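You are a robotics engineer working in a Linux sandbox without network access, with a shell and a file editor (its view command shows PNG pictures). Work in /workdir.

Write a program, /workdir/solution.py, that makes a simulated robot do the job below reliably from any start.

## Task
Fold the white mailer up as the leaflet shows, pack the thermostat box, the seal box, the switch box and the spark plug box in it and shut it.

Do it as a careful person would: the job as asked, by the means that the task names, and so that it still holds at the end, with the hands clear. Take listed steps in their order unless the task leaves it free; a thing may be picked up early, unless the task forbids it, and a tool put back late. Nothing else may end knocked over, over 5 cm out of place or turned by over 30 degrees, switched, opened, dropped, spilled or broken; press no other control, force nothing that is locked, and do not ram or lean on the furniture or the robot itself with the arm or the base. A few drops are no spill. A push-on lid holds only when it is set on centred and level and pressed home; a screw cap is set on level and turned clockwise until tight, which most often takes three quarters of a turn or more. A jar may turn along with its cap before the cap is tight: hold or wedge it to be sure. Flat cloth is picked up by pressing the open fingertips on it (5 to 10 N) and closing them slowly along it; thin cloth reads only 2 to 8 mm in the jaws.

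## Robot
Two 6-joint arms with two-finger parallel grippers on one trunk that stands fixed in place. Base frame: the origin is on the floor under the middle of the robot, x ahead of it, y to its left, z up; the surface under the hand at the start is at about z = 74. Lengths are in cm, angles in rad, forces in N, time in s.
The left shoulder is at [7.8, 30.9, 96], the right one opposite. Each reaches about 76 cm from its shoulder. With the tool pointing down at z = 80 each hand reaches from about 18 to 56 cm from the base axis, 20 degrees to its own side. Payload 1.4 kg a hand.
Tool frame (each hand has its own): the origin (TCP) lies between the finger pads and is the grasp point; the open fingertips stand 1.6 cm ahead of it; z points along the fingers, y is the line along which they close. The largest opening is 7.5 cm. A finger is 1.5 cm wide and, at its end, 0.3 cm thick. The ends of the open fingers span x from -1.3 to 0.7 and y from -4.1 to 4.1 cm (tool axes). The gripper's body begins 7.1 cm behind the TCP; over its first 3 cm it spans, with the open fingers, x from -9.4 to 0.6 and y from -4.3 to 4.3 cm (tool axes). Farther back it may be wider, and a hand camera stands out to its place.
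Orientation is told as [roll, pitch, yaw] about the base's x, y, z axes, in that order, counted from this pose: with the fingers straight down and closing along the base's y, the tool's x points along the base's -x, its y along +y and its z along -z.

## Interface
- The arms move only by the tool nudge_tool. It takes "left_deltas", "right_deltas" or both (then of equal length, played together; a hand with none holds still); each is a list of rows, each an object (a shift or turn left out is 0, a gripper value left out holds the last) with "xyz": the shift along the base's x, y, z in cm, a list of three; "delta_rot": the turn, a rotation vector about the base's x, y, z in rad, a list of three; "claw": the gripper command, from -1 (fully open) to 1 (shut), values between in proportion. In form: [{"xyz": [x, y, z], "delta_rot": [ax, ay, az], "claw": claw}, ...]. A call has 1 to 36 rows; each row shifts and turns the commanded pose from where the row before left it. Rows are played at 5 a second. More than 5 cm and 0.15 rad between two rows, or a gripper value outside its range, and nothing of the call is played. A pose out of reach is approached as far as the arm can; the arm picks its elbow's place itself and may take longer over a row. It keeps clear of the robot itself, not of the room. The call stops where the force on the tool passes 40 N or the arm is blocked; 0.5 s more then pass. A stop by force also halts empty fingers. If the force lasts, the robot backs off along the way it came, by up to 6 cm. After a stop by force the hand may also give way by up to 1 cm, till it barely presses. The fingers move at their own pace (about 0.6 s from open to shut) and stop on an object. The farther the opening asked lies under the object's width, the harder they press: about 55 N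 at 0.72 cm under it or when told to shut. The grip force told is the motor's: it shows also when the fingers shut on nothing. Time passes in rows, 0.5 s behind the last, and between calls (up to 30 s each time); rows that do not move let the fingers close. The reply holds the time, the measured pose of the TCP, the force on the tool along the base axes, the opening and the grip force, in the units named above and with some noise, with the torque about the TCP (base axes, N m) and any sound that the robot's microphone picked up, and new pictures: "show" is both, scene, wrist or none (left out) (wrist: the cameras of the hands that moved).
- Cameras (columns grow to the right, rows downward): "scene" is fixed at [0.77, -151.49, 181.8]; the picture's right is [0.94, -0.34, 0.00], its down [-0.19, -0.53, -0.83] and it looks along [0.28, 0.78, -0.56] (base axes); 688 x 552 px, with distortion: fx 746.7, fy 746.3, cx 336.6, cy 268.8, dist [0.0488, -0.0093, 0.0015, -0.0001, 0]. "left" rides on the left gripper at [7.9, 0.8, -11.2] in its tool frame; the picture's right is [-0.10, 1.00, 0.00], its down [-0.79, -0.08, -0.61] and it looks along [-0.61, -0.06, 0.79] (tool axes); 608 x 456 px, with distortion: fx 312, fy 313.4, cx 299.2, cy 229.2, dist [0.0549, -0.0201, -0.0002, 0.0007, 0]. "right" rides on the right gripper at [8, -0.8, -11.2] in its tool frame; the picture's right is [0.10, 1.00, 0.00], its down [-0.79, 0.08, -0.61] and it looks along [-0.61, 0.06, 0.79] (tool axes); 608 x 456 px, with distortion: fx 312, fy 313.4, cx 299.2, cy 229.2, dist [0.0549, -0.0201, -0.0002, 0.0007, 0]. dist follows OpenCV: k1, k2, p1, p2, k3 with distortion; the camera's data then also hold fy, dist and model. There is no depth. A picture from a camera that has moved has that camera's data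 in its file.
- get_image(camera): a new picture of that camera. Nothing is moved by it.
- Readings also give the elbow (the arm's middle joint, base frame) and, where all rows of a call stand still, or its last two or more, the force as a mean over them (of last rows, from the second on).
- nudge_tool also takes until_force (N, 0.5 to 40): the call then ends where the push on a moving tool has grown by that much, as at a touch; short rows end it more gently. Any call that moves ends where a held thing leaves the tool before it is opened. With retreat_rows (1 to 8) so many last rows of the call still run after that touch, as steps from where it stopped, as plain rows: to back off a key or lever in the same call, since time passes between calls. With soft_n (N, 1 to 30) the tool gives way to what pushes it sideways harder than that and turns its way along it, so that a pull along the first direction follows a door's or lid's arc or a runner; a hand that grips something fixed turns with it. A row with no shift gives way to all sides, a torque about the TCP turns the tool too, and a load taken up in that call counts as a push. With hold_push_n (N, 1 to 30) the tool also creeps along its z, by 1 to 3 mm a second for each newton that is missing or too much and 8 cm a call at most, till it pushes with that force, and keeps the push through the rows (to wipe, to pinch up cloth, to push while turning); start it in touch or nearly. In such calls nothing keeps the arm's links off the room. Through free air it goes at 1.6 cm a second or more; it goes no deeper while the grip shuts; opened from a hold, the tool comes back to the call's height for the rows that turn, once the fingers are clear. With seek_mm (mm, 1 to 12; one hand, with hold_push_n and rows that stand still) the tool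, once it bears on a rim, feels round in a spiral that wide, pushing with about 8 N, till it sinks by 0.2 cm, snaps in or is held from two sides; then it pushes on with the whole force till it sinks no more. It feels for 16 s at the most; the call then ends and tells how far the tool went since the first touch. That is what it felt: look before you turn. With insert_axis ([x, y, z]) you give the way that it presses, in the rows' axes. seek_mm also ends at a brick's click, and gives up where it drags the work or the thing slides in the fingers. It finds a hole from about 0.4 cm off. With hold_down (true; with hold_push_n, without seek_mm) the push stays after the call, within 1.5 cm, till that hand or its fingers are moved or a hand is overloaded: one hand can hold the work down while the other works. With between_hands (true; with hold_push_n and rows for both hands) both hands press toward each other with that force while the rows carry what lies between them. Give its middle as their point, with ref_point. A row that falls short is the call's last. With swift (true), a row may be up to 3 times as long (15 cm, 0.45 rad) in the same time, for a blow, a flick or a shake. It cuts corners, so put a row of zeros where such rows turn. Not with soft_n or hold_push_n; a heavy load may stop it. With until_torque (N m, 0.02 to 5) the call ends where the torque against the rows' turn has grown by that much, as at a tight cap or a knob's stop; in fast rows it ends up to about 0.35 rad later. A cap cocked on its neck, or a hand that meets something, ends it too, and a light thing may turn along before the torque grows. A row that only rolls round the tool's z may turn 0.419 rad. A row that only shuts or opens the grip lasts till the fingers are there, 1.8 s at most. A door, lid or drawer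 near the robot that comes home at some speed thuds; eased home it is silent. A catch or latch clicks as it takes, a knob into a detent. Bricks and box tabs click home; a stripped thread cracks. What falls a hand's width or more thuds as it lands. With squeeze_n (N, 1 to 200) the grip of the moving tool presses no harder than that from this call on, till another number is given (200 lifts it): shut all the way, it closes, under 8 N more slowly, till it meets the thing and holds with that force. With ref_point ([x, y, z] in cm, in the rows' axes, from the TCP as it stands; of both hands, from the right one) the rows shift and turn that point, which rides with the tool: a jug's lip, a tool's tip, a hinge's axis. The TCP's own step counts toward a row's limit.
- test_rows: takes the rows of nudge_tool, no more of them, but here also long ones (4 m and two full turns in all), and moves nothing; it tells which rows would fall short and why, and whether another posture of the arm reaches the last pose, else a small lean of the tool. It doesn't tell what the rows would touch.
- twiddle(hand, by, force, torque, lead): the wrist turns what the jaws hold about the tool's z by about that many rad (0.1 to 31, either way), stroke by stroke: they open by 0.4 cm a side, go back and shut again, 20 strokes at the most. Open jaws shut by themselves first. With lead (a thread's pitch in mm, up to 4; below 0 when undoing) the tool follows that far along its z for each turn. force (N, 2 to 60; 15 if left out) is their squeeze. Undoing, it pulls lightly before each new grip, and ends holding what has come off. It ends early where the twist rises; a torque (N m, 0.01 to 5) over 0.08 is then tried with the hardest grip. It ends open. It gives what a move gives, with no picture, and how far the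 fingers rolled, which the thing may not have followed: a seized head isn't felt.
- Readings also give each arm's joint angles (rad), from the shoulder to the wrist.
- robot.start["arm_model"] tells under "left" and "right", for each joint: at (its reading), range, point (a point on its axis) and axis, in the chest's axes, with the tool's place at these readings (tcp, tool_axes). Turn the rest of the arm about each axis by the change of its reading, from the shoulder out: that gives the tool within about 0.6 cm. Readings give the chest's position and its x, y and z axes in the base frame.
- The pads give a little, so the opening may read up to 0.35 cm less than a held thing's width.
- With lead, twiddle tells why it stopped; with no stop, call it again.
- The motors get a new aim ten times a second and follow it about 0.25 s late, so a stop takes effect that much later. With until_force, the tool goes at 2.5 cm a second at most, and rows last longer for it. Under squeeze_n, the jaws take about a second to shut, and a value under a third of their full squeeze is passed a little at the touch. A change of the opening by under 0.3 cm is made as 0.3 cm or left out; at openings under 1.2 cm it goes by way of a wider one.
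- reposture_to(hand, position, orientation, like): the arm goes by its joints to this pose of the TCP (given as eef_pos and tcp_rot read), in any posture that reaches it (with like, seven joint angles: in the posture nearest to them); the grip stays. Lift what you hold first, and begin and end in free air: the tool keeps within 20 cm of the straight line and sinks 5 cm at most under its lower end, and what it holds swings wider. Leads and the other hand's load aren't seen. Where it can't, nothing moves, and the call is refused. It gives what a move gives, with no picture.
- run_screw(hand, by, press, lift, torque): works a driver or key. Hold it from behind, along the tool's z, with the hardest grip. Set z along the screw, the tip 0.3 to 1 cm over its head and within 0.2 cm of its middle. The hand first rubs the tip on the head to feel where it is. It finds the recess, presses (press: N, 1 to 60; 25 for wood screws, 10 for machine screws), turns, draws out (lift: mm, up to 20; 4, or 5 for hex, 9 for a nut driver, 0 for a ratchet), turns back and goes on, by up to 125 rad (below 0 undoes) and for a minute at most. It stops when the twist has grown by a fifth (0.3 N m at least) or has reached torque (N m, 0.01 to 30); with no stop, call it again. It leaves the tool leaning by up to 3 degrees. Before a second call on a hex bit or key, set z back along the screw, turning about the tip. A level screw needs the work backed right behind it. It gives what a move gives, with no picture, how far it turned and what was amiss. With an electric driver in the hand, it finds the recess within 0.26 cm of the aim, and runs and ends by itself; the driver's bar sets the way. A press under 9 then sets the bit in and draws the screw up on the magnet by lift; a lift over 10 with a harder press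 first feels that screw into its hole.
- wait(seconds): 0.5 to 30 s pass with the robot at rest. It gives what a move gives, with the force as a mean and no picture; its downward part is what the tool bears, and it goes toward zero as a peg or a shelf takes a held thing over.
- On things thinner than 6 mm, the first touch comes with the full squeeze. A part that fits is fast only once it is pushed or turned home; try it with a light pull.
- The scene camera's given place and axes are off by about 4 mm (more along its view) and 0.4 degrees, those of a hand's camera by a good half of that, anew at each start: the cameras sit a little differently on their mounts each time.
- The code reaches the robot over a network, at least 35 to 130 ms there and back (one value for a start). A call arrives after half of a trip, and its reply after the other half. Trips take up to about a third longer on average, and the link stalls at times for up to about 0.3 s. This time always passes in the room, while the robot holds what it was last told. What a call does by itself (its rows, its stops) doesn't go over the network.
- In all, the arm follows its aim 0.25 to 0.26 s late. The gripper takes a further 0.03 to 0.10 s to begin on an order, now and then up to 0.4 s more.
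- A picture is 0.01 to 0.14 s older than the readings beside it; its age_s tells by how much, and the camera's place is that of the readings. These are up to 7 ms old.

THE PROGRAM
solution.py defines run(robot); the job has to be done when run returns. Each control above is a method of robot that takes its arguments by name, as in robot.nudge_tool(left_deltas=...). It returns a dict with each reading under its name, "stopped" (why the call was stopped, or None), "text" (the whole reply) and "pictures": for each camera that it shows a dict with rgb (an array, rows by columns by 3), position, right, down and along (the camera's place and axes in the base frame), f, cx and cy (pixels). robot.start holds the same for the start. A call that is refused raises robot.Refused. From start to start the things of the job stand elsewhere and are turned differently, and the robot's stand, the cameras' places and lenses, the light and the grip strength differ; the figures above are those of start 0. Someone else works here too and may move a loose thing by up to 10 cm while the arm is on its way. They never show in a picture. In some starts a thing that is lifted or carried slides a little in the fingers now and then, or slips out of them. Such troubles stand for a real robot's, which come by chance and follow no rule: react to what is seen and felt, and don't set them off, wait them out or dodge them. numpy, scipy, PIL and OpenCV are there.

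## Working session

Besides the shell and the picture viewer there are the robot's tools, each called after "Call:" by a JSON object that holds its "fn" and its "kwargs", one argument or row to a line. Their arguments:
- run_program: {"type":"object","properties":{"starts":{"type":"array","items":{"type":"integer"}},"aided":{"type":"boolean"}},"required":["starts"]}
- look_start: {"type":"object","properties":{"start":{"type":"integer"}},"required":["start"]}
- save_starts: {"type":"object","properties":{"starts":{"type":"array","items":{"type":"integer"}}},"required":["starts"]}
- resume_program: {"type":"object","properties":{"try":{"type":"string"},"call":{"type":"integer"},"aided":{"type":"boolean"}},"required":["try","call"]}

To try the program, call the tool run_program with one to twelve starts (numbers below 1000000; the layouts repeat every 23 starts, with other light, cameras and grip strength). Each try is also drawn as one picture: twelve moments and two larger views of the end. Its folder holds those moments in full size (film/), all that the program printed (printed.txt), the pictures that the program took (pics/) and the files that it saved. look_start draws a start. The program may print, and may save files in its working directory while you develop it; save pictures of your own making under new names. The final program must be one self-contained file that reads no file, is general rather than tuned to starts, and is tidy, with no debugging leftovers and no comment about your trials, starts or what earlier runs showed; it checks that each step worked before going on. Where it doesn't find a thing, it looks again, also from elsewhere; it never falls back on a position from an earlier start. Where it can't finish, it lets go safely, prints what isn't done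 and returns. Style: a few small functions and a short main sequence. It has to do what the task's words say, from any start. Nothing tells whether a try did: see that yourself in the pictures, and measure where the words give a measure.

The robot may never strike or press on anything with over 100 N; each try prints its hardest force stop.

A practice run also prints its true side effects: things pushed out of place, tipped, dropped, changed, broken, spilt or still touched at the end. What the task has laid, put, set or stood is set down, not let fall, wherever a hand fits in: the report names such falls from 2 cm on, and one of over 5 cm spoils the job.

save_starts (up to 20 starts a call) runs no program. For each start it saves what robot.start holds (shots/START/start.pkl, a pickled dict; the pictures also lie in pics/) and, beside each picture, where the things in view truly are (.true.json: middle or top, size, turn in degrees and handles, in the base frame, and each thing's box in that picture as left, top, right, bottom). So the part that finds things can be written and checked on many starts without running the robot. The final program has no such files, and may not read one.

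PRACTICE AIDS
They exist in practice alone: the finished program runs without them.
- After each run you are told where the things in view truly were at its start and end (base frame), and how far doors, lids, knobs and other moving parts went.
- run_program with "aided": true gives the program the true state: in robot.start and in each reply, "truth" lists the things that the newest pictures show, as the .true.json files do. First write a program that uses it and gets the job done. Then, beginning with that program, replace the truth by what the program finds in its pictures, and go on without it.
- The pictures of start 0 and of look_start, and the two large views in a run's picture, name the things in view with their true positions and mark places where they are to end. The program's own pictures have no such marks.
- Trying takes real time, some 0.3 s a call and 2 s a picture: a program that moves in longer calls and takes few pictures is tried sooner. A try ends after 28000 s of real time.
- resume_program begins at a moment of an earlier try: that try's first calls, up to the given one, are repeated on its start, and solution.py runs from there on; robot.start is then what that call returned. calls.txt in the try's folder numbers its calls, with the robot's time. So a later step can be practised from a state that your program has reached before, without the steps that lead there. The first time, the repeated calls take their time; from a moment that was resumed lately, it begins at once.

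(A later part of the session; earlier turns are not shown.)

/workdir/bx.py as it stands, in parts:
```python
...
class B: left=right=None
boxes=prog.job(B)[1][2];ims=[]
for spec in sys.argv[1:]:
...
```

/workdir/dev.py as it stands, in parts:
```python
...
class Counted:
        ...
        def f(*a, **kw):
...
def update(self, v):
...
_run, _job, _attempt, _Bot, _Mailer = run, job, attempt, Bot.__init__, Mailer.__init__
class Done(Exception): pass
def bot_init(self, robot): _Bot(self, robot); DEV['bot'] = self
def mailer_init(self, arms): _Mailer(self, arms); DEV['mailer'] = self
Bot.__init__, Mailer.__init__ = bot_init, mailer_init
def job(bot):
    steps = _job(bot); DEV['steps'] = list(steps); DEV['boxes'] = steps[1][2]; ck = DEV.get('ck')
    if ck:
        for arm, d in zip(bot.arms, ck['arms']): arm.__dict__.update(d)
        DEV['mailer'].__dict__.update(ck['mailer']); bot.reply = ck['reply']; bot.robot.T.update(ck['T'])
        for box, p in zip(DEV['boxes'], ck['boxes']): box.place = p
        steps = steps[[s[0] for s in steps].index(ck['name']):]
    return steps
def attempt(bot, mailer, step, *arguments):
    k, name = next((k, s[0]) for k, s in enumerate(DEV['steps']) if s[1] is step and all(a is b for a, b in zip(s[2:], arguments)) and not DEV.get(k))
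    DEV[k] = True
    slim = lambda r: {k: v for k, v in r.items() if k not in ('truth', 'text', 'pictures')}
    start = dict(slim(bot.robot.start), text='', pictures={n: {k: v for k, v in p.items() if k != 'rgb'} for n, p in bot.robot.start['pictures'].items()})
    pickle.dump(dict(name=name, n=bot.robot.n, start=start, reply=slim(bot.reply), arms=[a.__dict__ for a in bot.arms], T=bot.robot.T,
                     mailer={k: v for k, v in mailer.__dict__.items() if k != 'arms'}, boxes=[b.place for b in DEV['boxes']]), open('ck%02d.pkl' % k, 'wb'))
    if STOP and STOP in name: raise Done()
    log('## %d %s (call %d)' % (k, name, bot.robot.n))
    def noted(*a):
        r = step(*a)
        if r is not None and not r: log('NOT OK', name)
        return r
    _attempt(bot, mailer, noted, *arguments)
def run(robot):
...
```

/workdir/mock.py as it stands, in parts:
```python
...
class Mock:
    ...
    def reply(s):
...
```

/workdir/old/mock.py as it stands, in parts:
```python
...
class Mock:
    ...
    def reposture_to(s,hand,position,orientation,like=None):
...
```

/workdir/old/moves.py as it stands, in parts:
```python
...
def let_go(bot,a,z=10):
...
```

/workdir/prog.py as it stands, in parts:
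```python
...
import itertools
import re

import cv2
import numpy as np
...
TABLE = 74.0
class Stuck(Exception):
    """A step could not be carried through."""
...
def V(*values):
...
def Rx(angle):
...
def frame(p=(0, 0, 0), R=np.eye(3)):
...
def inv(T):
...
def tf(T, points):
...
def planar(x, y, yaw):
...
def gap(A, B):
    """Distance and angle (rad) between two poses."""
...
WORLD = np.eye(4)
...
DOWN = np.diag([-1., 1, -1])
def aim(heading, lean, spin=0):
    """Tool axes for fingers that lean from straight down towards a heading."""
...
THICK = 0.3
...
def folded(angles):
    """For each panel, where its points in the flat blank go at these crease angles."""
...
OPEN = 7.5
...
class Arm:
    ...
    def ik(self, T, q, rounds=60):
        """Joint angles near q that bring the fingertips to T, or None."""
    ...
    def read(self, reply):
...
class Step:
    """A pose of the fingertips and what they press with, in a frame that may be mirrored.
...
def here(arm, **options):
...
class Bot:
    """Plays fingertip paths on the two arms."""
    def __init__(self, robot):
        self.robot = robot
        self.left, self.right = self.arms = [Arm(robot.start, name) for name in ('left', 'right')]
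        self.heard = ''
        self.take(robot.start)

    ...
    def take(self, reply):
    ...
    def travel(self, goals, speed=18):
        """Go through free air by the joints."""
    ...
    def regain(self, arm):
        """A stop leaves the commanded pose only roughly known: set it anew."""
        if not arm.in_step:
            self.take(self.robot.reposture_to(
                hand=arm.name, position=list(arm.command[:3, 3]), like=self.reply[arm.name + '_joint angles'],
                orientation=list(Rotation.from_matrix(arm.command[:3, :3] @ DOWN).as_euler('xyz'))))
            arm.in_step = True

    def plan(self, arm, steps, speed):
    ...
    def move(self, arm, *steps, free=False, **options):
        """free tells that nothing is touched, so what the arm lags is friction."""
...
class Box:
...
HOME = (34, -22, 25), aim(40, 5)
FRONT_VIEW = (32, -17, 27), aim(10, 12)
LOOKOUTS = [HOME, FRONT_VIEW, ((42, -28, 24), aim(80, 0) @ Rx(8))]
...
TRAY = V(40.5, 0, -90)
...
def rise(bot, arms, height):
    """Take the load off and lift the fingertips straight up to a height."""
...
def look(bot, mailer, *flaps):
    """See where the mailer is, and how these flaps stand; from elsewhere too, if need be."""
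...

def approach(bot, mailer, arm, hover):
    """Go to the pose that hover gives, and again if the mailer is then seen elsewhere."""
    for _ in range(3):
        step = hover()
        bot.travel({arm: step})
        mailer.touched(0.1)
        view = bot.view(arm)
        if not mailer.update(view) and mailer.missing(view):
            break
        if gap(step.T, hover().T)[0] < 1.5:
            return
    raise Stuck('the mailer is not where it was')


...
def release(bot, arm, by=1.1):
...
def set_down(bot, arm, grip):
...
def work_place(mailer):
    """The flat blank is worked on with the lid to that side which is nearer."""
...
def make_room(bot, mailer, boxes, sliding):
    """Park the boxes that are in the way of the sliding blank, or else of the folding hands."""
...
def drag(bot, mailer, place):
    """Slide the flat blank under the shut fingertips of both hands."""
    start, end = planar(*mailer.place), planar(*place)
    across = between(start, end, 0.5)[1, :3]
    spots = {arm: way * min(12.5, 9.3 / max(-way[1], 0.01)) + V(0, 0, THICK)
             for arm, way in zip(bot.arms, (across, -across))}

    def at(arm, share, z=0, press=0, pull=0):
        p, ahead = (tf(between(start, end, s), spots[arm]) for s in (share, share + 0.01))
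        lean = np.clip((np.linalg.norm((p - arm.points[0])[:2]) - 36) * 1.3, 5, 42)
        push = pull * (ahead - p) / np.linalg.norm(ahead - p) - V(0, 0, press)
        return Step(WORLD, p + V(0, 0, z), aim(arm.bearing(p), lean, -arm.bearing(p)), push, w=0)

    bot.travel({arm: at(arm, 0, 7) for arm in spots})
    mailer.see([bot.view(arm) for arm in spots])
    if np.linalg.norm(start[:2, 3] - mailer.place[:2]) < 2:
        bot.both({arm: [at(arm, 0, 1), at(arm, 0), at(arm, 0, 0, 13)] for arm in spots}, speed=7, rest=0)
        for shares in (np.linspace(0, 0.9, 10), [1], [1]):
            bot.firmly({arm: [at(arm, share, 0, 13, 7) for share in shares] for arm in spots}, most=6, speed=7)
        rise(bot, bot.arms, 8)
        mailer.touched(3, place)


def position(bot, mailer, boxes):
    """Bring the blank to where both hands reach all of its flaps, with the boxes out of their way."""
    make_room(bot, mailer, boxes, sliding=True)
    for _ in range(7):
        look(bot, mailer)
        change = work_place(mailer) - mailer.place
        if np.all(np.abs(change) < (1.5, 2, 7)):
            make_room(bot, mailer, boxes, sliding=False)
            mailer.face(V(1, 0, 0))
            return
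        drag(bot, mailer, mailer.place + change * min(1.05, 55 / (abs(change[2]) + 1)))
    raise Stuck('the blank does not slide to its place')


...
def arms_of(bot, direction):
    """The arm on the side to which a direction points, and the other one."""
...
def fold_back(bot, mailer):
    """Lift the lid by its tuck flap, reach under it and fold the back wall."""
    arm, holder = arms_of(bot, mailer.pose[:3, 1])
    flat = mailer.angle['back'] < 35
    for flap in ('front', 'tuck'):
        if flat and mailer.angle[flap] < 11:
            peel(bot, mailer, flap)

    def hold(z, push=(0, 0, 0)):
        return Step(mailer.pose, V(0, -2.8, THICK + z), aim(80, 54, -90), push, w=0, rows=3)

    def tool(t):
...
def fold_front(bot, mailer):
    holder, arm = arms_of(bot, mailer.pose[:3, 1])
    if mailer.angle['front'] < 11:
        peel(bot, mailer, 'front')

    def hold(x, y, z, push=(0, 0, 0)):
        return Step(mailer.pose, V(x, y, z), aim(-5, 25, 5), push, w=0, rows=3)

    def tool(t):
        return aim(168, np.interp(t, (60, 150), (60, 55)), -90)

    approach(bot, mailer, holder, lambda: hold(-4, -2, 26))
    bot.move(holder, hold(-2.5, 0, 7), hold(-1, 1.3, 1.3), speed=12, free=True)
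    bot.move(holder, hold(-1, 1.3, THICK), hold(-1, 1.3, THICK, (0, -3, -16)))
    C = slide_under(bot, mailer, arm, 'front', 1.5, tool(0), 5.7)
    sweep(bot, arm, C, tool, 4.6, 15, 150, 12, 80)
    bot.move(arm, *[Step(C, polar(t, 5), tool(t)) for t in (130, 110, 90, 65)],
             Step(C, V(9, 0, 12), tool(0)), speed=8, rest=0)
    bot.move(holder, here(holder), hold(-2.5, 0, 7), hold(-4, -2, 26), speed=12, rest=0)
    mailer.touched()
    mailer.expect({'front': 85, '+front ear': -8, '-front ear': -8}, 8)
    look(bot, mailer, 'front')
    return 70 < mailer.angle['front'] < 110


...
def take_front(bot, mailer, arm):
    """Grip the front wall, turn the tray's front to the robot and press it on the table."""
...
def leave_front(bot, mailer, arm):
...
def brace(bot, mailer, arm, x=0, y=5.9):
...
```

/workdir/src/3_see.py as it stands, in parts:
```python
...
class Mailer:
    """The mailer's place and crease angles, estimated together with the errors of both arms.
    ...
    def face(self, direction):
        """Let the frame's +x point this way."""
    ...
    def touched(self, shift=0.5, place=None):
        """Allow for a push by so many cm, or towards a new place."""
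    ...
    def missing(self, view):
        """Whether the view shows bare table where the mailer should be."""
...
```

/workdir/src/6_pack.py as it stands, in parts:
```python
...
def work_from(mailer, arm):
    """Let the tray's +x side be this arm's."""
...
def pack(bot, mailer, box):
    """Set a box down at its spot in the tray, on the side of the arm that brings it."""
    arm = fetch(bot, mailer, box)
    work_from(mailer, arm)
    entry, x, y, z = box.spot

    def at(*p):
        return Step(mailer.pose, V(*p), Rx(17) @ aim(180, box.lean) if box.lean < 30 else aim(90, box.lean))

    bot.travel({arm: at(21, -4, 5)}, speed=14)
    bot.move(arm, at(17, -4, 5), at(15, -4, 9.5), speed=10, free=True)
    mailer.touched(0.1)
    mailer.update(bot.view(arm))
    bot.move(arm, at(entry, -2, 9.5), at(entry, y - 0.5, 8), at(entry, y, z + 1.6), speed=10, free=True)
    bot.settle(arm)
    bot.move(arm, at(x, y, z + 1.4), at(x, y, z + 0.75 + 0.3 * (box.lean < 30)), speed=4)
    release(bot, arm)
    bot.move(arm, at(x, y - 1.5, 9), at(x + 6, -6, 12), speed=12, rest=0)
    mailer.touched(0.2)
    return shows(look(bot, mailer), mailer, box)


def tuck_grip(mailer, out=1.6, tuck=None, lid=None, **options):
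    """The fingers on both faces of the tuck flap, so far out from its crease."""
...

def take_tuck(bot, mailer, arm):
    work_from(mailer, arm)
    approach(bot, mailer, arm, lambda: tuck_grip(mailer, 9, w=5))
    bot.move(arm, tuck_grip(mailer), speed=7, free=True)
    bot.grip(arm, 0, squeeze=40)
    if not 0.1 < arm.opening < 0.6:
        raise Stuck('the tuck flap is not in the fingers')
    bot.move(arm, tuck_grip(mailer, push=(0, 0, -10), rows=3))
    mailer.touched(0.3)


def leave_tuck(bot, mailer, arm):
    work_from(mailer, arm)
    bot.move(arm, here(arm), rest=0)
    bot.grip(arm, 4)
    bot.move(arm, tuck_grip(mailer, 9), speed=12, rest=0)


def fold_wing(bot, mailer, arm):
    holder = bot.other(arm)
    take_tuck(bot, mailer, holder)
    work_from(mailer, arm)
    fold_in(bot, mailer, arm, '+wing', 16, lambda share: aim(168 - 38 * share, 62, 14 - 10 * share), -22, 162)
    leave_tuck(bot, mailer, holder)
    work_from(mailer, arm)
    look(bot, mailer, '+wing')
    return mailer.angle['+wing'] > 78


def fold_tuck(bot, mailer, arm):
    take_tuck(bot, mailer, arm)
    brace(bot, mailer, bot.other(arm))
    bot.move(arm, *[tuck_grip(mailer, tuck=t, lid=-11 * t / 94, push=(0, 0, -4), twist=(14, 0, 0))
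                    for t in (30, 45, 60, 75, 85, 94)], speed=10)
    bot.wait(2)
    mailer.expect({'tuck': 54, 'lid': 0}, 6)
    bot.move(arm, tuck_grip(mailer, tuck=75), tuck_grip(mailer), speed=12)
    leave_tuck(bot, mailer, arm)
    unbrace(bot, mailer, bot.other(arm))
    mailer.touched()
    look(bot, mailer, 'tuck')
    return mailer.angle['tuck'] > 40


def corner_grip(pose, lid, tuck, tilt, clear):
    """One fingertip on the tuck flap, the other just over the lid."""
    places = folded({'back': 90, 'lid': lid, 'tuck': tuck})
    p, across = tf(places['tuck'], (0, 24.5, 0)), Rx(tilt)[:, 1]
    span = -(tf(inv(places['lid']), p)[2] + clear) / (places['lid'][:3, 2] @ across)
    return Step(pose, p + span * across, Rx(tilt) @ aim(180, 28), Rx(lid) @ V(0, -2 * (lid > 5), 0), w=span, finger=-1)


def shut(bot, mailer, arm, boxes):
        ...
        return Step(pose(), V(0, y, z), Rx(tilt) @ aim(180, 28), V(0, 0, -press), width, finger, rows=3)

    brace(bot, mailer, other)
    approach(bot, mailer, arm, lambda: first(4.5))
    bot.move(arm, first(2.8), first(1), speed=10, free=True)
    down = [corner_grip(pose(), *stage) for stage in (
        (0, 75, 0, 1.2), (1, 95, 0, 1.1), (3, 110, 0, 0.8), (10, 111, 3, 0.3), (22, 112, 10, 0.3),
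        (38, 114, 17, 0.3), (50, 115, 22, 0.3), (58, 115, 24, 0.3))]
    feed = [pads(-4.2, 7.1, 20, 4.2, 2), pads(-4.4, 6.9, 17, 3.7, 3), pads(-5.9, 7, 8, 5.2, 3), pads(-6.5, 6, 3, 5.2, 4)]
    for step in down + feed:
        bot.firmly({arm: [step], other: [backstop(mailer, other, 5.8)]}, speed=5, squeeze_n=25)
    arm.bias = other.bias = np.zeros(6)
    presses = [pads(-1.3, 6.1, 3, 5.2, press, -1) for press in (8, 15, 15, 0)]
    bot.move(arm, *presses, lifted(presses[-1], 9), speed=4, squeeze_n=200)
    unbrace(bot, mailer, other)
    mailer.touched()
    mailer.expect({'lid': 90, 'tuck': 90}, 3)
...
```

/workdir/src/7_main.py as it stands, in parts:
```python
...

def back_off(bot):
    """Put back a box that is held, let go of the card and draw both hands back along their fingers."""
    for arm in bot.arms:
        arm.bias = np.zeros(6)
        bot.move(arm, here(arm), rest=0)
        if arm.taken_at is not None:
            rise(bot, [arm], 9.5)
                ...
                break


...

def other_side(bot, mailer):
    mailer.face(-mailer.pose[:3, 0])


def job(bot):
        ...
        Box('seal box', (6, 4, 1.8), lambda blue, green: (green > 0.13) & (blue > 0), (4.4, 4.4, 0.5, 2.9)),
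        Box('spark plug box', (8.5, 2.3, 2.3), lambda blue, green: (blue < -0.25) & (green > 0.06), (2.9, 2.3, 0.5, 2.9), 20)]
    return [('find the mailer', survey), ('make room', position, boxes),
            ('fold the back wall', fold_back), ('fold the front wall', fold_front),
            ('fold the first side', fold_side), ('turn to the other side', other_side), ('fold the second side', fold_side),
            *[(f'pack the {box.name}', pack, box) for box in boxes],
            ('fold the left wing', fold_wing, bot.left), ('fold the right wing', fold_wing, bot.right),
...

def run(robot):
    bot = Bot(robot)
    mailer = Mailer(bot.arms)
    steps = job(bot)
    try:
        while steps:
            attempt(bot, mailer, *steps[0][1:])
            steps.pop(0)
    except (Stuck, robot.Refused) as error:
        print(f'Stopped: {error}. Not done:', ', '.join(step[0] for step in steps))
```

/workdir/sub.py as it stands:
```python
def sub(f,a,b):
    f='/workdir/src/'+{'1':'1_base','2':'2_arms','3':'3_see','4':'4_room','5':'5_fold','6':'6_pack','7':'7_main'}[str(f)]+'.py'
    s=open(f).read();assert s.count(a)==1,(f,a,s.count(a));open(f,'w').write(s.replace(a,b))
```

```bash
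cd /workdir && W=150 ./L 052 9 '^## 3' 'STUCK\|NOT OK' | head -6; python3 - <<'E'
from sub import sub
sub(4,"FRONT_VIEW = (32, -17, 27), aim(10, 12)","FRONT_VIEW = (31, -23.5, 26), aim(12, 11)")
sub(4,'''    """Go to the pose that hover gives, and again if the mailer is then seen elsewhere."""
    for _ in range(3):
        step = hover()
        bot.travel({arm: step})
        mailer.touched(0.1)
        view = bot.view(arm)
        if not mailer.update(view) and mailer.missing(view):
            break
        if gap(step.T, hover().T)[0] < 1.5:
            return
    raise Stuck('the mailer is not where it was')
''','''    """Go to the pose that hover gives, and again if the mailer is then seen a little elsewhere."""
    for _ in range(3):
        step = hover()
        bot.travel({arm: step})
        check_place(bot, mailer, arm)
        if gap(step.T, hover().T)[0] < 1.5:
            return
''')
sub(4,'''def approach(''','''def check_place(bot, mailer, arm):
    """Correct the mailer's place by a close view, and stop if it has been moved."""
    before, view = mailer.pose, bot.view(arm)
    mailer.touched(0.1)
    lost = not mailer.update(view) and mailer.missing(view) and not bot.retrying
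    if lost or np.any(V(*gap(before, mailer.pose)) > (3, 12 * D)):
        raise Stuck('the mailer is not where it was')


def approach(''')
sub(2,"        self.heard = ''\n","        self.heard, self.retrying = '', False\n")
sub(4,"[at(arm, 0, 1), at(arm, 0), at(arm, 0, 0, 13)]","[at(arm, 0, 1), at(arm, 0), at(arm, 0, 0, 12)]")
sub(4,"at(arm, share, 0, 13, 7)","at(arm, share, 0, 12, 6)")
sub(4,"""            make_room(bot, mailer, boxes, sliding=False)
            mailer.face(V(1, 0, 0))
            return
""","""            return make_room(bot, mailer, boxes, sliding=False)
""")
sub(5,"""    arm, holder = arms_of(bot, mailer.pose[:3, 1])
    flat =""","""    mailer.face(V(1, 0, 0))
    arm, holder = arms_of(bot, mailer.pose[:3, 1])
    flat =""")
sub(5,"""    holder, arm = arms_of(bot, mailer.pose[:3, 1])
    if mailer.angle['front'] < 11:""","""    \"\"\"The holder comes in leaning away from the lid, and only stands up once it presses.\"\"\"
    mailer.face(V(1, 0, 0))
    holder, arm = arms_of(bot, mailer.pose[:3, 1])
    if mailer.angle['front'] < 11:""")
sub(5,"""    def hold(x, y, z, push=(0, 0, 0)):
        return Step(mailer.pose, V(x, y, z), aim(-5, 25, 5), push, w=0, rows=3)
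""","""    def hold(x, y, z, tilt=18, push=(0, 0, 0)):
        return Step(mailer.pose, V(x, y, z), Rx(tilt) @ aim(-5, 25, 5), push, w=0, rows=3)
""")
sub(5,"""    approach(bot, mailer, holder, lambda: hold(-4, -2, 26))
    bot.move(holder, hold(-2.5, 0, 7), hold(-1, 1.3, 1.3), speed=12, free=True)
    bot.move(holder, hold(-1, 1.3, THICK), hold(-1, 1.3, THICK, (0, -3, -16)))
""","""    approach(bot, mailer, holder, lambda: hold(-4, -3, 26, 0))
    bot.move(holder, hold(-3.5, -3, 16, 9), hold(-2.5, -1, 7), hold(-1, 1.3, 1.3), speed=12, free=True)
    bot.move(holder, hold(-1, 1.3, THICK), hold(-1, 1.3, THICK, 18, (0, 0, -14)), speed=3, rest=0)
    bot.move(holder, hold(-1, 1.3, THICK, 0, (0, -3, -16)), speed=7)
""")
sub(5,"""    bot.move(holder, here(holder), hold(-2.5, 0, 7), hold(-4, -2, 26), speed=12, rest=0)
""","""    bot.move(holder, hold(-1, 1.3, THICK, 16, (0, 0, -12)), hold(-1, 1.3, THICK, 16), hold(-2.5, 0.5, 7, 16),
             hold(-3.5, -3, 16, 9), hold(-4, -3, 26, 0), speed=12, rest=0)
""")
sub(5,"""    mailer.update(bot.view(arm))
    fold_ears""","""    check_place(bot, mailer, arm)
    fold_ears""")
sub(6,"""    mailer.touched(0.1)
    mailer.update(bot.view(arm))
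""","""    check_place(bot, mailer, arm)
""")
sub(6,"""def take_tuck(bot, mailer, arm):
    work_from(mailer, arm)
""","""def take_tuck(bot, mailer, arm):
    \"\"\"Grip the tuck flap from the +x side and press the tray down by it.\"\"\"
""")
sub(6,"""def leave_tuck(bot, mailer, arm):
    work_from(mailer, arm)
""","""def leave_tuck(bot, mailer, arm):
""")
sub(6,"""    holder = bot.other(arm)
    take_tuck(""","""    holder = bot.other(arm)
    work_from(mailer, holder)
    take_tuck(""")
sub(6,"""    leave_tuck(bot, mailer, holder)
""","""    work_from(mailer, holder)
    leave_tuck(bot, mailer, holder)
""")
sub(6,"""def fold_tuck(bot, mailer, arm):
""","""def fold_tuck(bot, mailer, arm):
    work_from(mailer, arm)
""")
s=open('src/6_pack.py').read()
a=s.index('def corner_grip');b=s.index('    feed = [')
s=s[:a]+'''def corner_grip(pose, lid, tuck, clear):
    """One fingertip on the tuck flap, the other so far clear of the lid."""
    places, tilt = folded({'back': 90, 'lid': lid, 'tuck': tuck}), Rx(np.clip(0.46 * lid - 1, 0, 24))
    p, across = tf(places['tuck'], (0, 24.5, 0)), tilt[:, 1]
    span = -(tf(inv(places['lid']), p)[2] + clear) / (places['lid'][:3, 2] @ across)
    push = Rx(lid) @ V(0, -2 * (clear < 0.5), 0)
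    return Step(pose, p + span * across, tilt @ aim(180, 28), push, w=min(span, OPEN), finger=-1)


def shut(bot, mailer, arm, boxes):
    """Bring the lid down with the tuck flap bent in, feed that behind the front wall and press."""
    other, lid = bot.other(arm), np.clip(mailer.angle['lid'], 0, 55)
    work_from(mailer, arm)

    def pose():
        return mailer.pose @ frame([0, -0.4, -0.3])

    def first(away):
        return corner_grip(pose() @ frame(Rx(lid / 2) @ V(0, 0, away)), lid, max(mailer.angle['tuck'], 40), 1.2)

    def pads(y, z, tilt, width, press, finger=1):
        return Step(pose(), V(0, y, z), Rx(tilt) @ aim(180, 28), V(0, 0, -press), width, finger, rows=3)

    brace(bot, mailer, other)
    approach(bot, mailer, arm, lambda: first(4.5))
    bot.move(arm, first(2.8), first(1), speed=10, free=True)
    stages = [(lid, 75, 1.2), (lid + 1, 95, 1.1), (lid + 3, 110, 0.8)]
    stages += [(angle, 110.5 + angle / 12, 0.3) for angle in (10, 22, 38, 50, 58) if angle >= lid + 3]
    down = [corner_grip(pose(), *stage) for stage in stages]
'''+s[b:]
open('src/6_pack.py','w').write(s)
s=open('src/7_main.py').read()
a=s.index('def attempt');b=s.index('def other_side')
s=s[:a]+'''def put_in_place(bot, mailer, boxes):
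    """Bring the mailer back if it has been moved, in the way that its state allows."""
    def off(place):
        return np.any(V(*gap(planar(*place), planar(*mailer.place))) > (2.8, 9 * D))

    if max(mailer.angle['+outer'], mailer.angle['-outer']) > 70:
        if off(TRAY) and mailer.angle['lid'] < 30:
            mirror = mailer.mirror
            work_from(mailer, bot.right)
            take_front(bot, mailer, bot.left)
            leave_front(bot, mailer, bot.left)
            mailer.face((planar(*mailer.place) @ mirror)[:3, 0])
            look(bot, mailer)
    elif off(work_place(mailer)) and mailer.angle['back'] < 35:
        position(bot, mailer, boxes)
    elif off(work_place(mailer)) and mailer.angle['front'] < 70:
        arm = arms_of(bot, mailer.pose[:3, 1])[0]
        mailer.face(V(-1, 0, 0))
        take_tuck(bot, mailer, arm)
        bot.move(arm, here(arm), rest=0)
        mailer.touched(1, work_place(mailer))
        bot.move(arm, tuck_grip(mailer), speed=6)
        leave_tuck(bot, mailer, arm)
        look(bot, mailer)


def attempt(bot, mailer, boxes, step, *arguments):
    """Repeat a step until it tells that it worked."""
    trouble = 'it did not come out right'
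    for count in range(4):
        bot.retrying = count > 0
        try:
            if step not in (survey, position):
                put_in_place(bot, mailer, boxes)
            if step(bot, mailer, *arguments) in (None, True):
                return
        except Stuck as error:
            trouble = error
            back_off(bot)
            mailer.touched(1)
            look(bot, mailer)
    raise Stuck(trouble)


'''+s[b:]
s=s.replace('''def job(bot):
    thermostat, switch, seal, plug = boxes = [
''','''def the_boxes():
    return [
''').replace("""2.9), 20)]
    return [('find""","""2.9), 20)]


def job(bot, boxes):
    return [('find""").replace("""    bot = Bot(robot)
    mailer = Mailer(bot.arms)
    steps = job(bot)""","""    bot, boxes = Bot(robot), the_boxes()
    mailer, steps = Mailer(bot.arms), job(bot, boxes)""").replace("attempt(bot, mailer, *steps","attempt(bot, mailer, boxes, *steps")
open('src/7_main.py','w').write(s)
s=open('dev.py').read()
s=s.replace("def job(bot):\n    steps = _job(bot);","def job(bot, boxes):\n    steps = _job(bot, boxes);").replace("def attempt(bot, mailer, step, *arguments):","def attempt(bot, mailer, boxes, step, *arguments):")
s=s.replace("    _attempt(bot, mailer, noted, *arguments)","    noted.step = step\n    _attempt(bot, mailer, boxes, Noted(step, noted), *arguments)")
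s=s.replace("class Done(Exception): pass","""class Done(Exception): pass
class Noted:
    def __init__(s, step, f): s.step, s.f = step, f
    def __call__(s, *a): return s.f(*a)
    def __eq__(s, o): return s.step is o""")
s=s.replace("for arm, d in zip(bot.arms, ck['arms']): arm.__dict__.update(d)","for arm, d in zip(bot.arms, ck['arms']): arm.__dict__.update(d)")
open('dev.py','w').write(s)
s=open('bx.py').read().replace("prog.job(B)[1][2]","prog.the_boxes()");open('bx.py','w').write(s)
E
sed -n '91,135p' mock.py | cut -c1-230
```

```text
def simulate(start,every=3,stop=None):
    r=Mock(start,every);bot=Bot(r);r.bot=bot;r.mailer=mailer=Mailer(bot.arms);steps=job(bot);r.boxes=steps[1][2]
    t=r.T['white mailer'];mailer.state[48:51]=[*t['centre'][:2],t['yaw']]
    for b in r.boxes: t=r.T[b.name];b.place=V(*t['centre'][:2],t['yaw'])
    def view(s,arm): r.pics+=1;return None
    Bot.view=view;Mailer.update=lambda s,v:True;Mailer.missing=lambda s,v:False;Mailer.judge=lambda *a:False
    Box.find=lambda s,views:not getattr(s,'gone',0)
    Box.patches=lambda s,v,h:[mailer.pose[:3,3]]
    def rel(bot,arm,by=1.1):
        b=r.local('pack','box');arm.taken_at=None
        if b and not r.local('park','box'): b.gone=1
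        if r.local('park','box'): b=r.local('park','box');print('   park',b.name,'->',b.place,'in pack' if r.local('pack','box') else '');b.gone=0
        r.arms[arm.name].floor=0;bot.grip(arm,min(OPEN,arm.opening+by))
    prog.release=rel
    def clear(views,p):
        pl=folded({});things=list(r.others.values())+[block([*b.place[:2],75],b.size,b.place[2]) for b in r.boxes]+[tf(mailer.pose,[(x,y,0) for x,y in PANELS[k][3]]) for k in PANELS]
        d=min(-cv2.pointPolygonTest(cv2.convexHull(np.float32(v[:,:2])),(float(p[0]),float(p[1])),True) for v in things)
        return min(d-.5,11.5)
    prog.clear_radius=clear
    for a in r.arms.values(): a.ideal=[]
    order=Arm.order.__dict__.get('orig',Arm.order);memo={}
    def noting(s,q,wrench): o=order(s,q,wrench);memo[o.tobytes()]=q;return o
    noting.orig=order;Arm.order=noting
    send=Bot.send.__dict__.get('orig',Bot.send)
    def sending(s,orders,**kw):
        T={a:a.command for a in orders}
        for k in range(len(next(iter(orders.values())))):
            P={a:a.chain(O[k][0])[0] for a,O in orders.items()};parts=1+int(max(np.max(V(*gap(T[a],P[a]))/V(4.8,.145)) for a in P));T=P
            for a,O in orders.items(): r.arms[a.name].ideal+=[memo.get(O[k][0].tobytes(),a.goal)]*parts
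        return send(s,orders,**kw)
    sending.orig=send;Bot.send=sending
    Arm.learn_friction=lambda s:None
    for name,fn,*args in steps:
        try: ok=fn(bot,mailer,*args)
        except Stuck as e:
            import traceback;print('FAIL',name,e,[f'{f.name}:{f.lineno}' for f in traceback.extract_tb(e.__traceback__)][1:]);break
        if ok is False: print('   not ok',name)
        if stop and stop in name: break
    print('start',start,'time',round(r.t),'calls',r.n,'pics',r.pics,'place',mailer.place)
    return r
if __name__=='__main__':
    for n in sys.argv[1].split(','): simulate(int(n),int(os.environ.get('EVERY',3)),sys.argv[2] if len(sys.argv)>2 else None)
```

```bash
cd /workdir && python3 - <<'E'
from sub import sub
s=open('mock.py').read().replace("steps=job(bot);","steps=job(bot,the_boxes());");open('mock.py','w').write(s)
sub(1,"import re\n","import re\nfrom contextlib import suppress\n")
sub(2,"""        if not arm.in_step:
            self.take(self.robot.reposture_to(
                hand=arm.name, position=list(arm.command[:3, 3]), like=self.reply[arm.name + '_joint angles'],
                orientation=list(Rotation.from_matrix(arm.command[:3, :3] @ DOWN).as_euler('xyz'))))
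            arm.in_step = True
""","""        with suppress(self.robot.Refused):
            if not arm.in_step:
                self.take(self.robot.reposture_to(
                    hand=arm.name, position=list(arm.command[:3, 3]), like=self.reply[arm.name + '_joint angles'],
                    orientation=list(Rotation.from_matrix(arm.command[:3, :3] @ DOWN).as_euler('xyz'))))
                arm.in_step = True
""")
s=open('src/7_main.py').read()
a=s.index('def back_off');b=s.index('def put_in_place')
s=s[:a]+'''def let_go(bot, arm):
    """Put back a box that is held, or let go of the card, and draw the hand back along its fingers."""
    arm.bias = np.zeros(6)
    bot.move(arm, here(arm), rest=0)
    if arm.taken_at is not None:
        rise(bot, [arm], 9.5)
        set_down(bot, arm, arm.taken_at)
    elif arm.opening > 0.1:
        release(bot, arm, 2)
    tip = arm.tip(arm.goal)
    for back in (16, 12, 8, 4):
        away = Step(WORLD, tf(tip, [0, 0, -back]) + V(0, 0, back / 8), tip[:3, :3])
        if away.T[2, 3] < TABLE + 27 and arm.ik(away.T, arm.goal) is not None:
            return bot.move(arm, away, speed=8, rest=0)


def back_off(bot):
    for arm in bot.arms:
        with suppress(Stuck):
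            let_go(bot, arm)


'''+s[b:]
s=s.replace("""    except (Stuck, robot.Refused) as error:
""","""    except (Stuck, robot.Refused) as error:
        back_off(bot)
""")
open('src/7_main.py','w').write(s)
E
./build && EVERY=4 python3 mock.py 0 2>&1 | cut -c1-210 | grep -v 'park:\|peel:\|sweep:' | head -40
```

```text
   park thermostat box -> [53.  47.  19.9] 
   [fold_side:1300, brace:1217] {r +wing: (0.1, f3-1)}
   park seal box -> [37.  47.  28.7] in pack
   not ok shut the lid
start 0 time 691 calls 311 pics 110 place [ 40.5   0.  -90. ]
```

```bash
cd /workdir && STOP='' ./build dev
```

```text
(no output)
```

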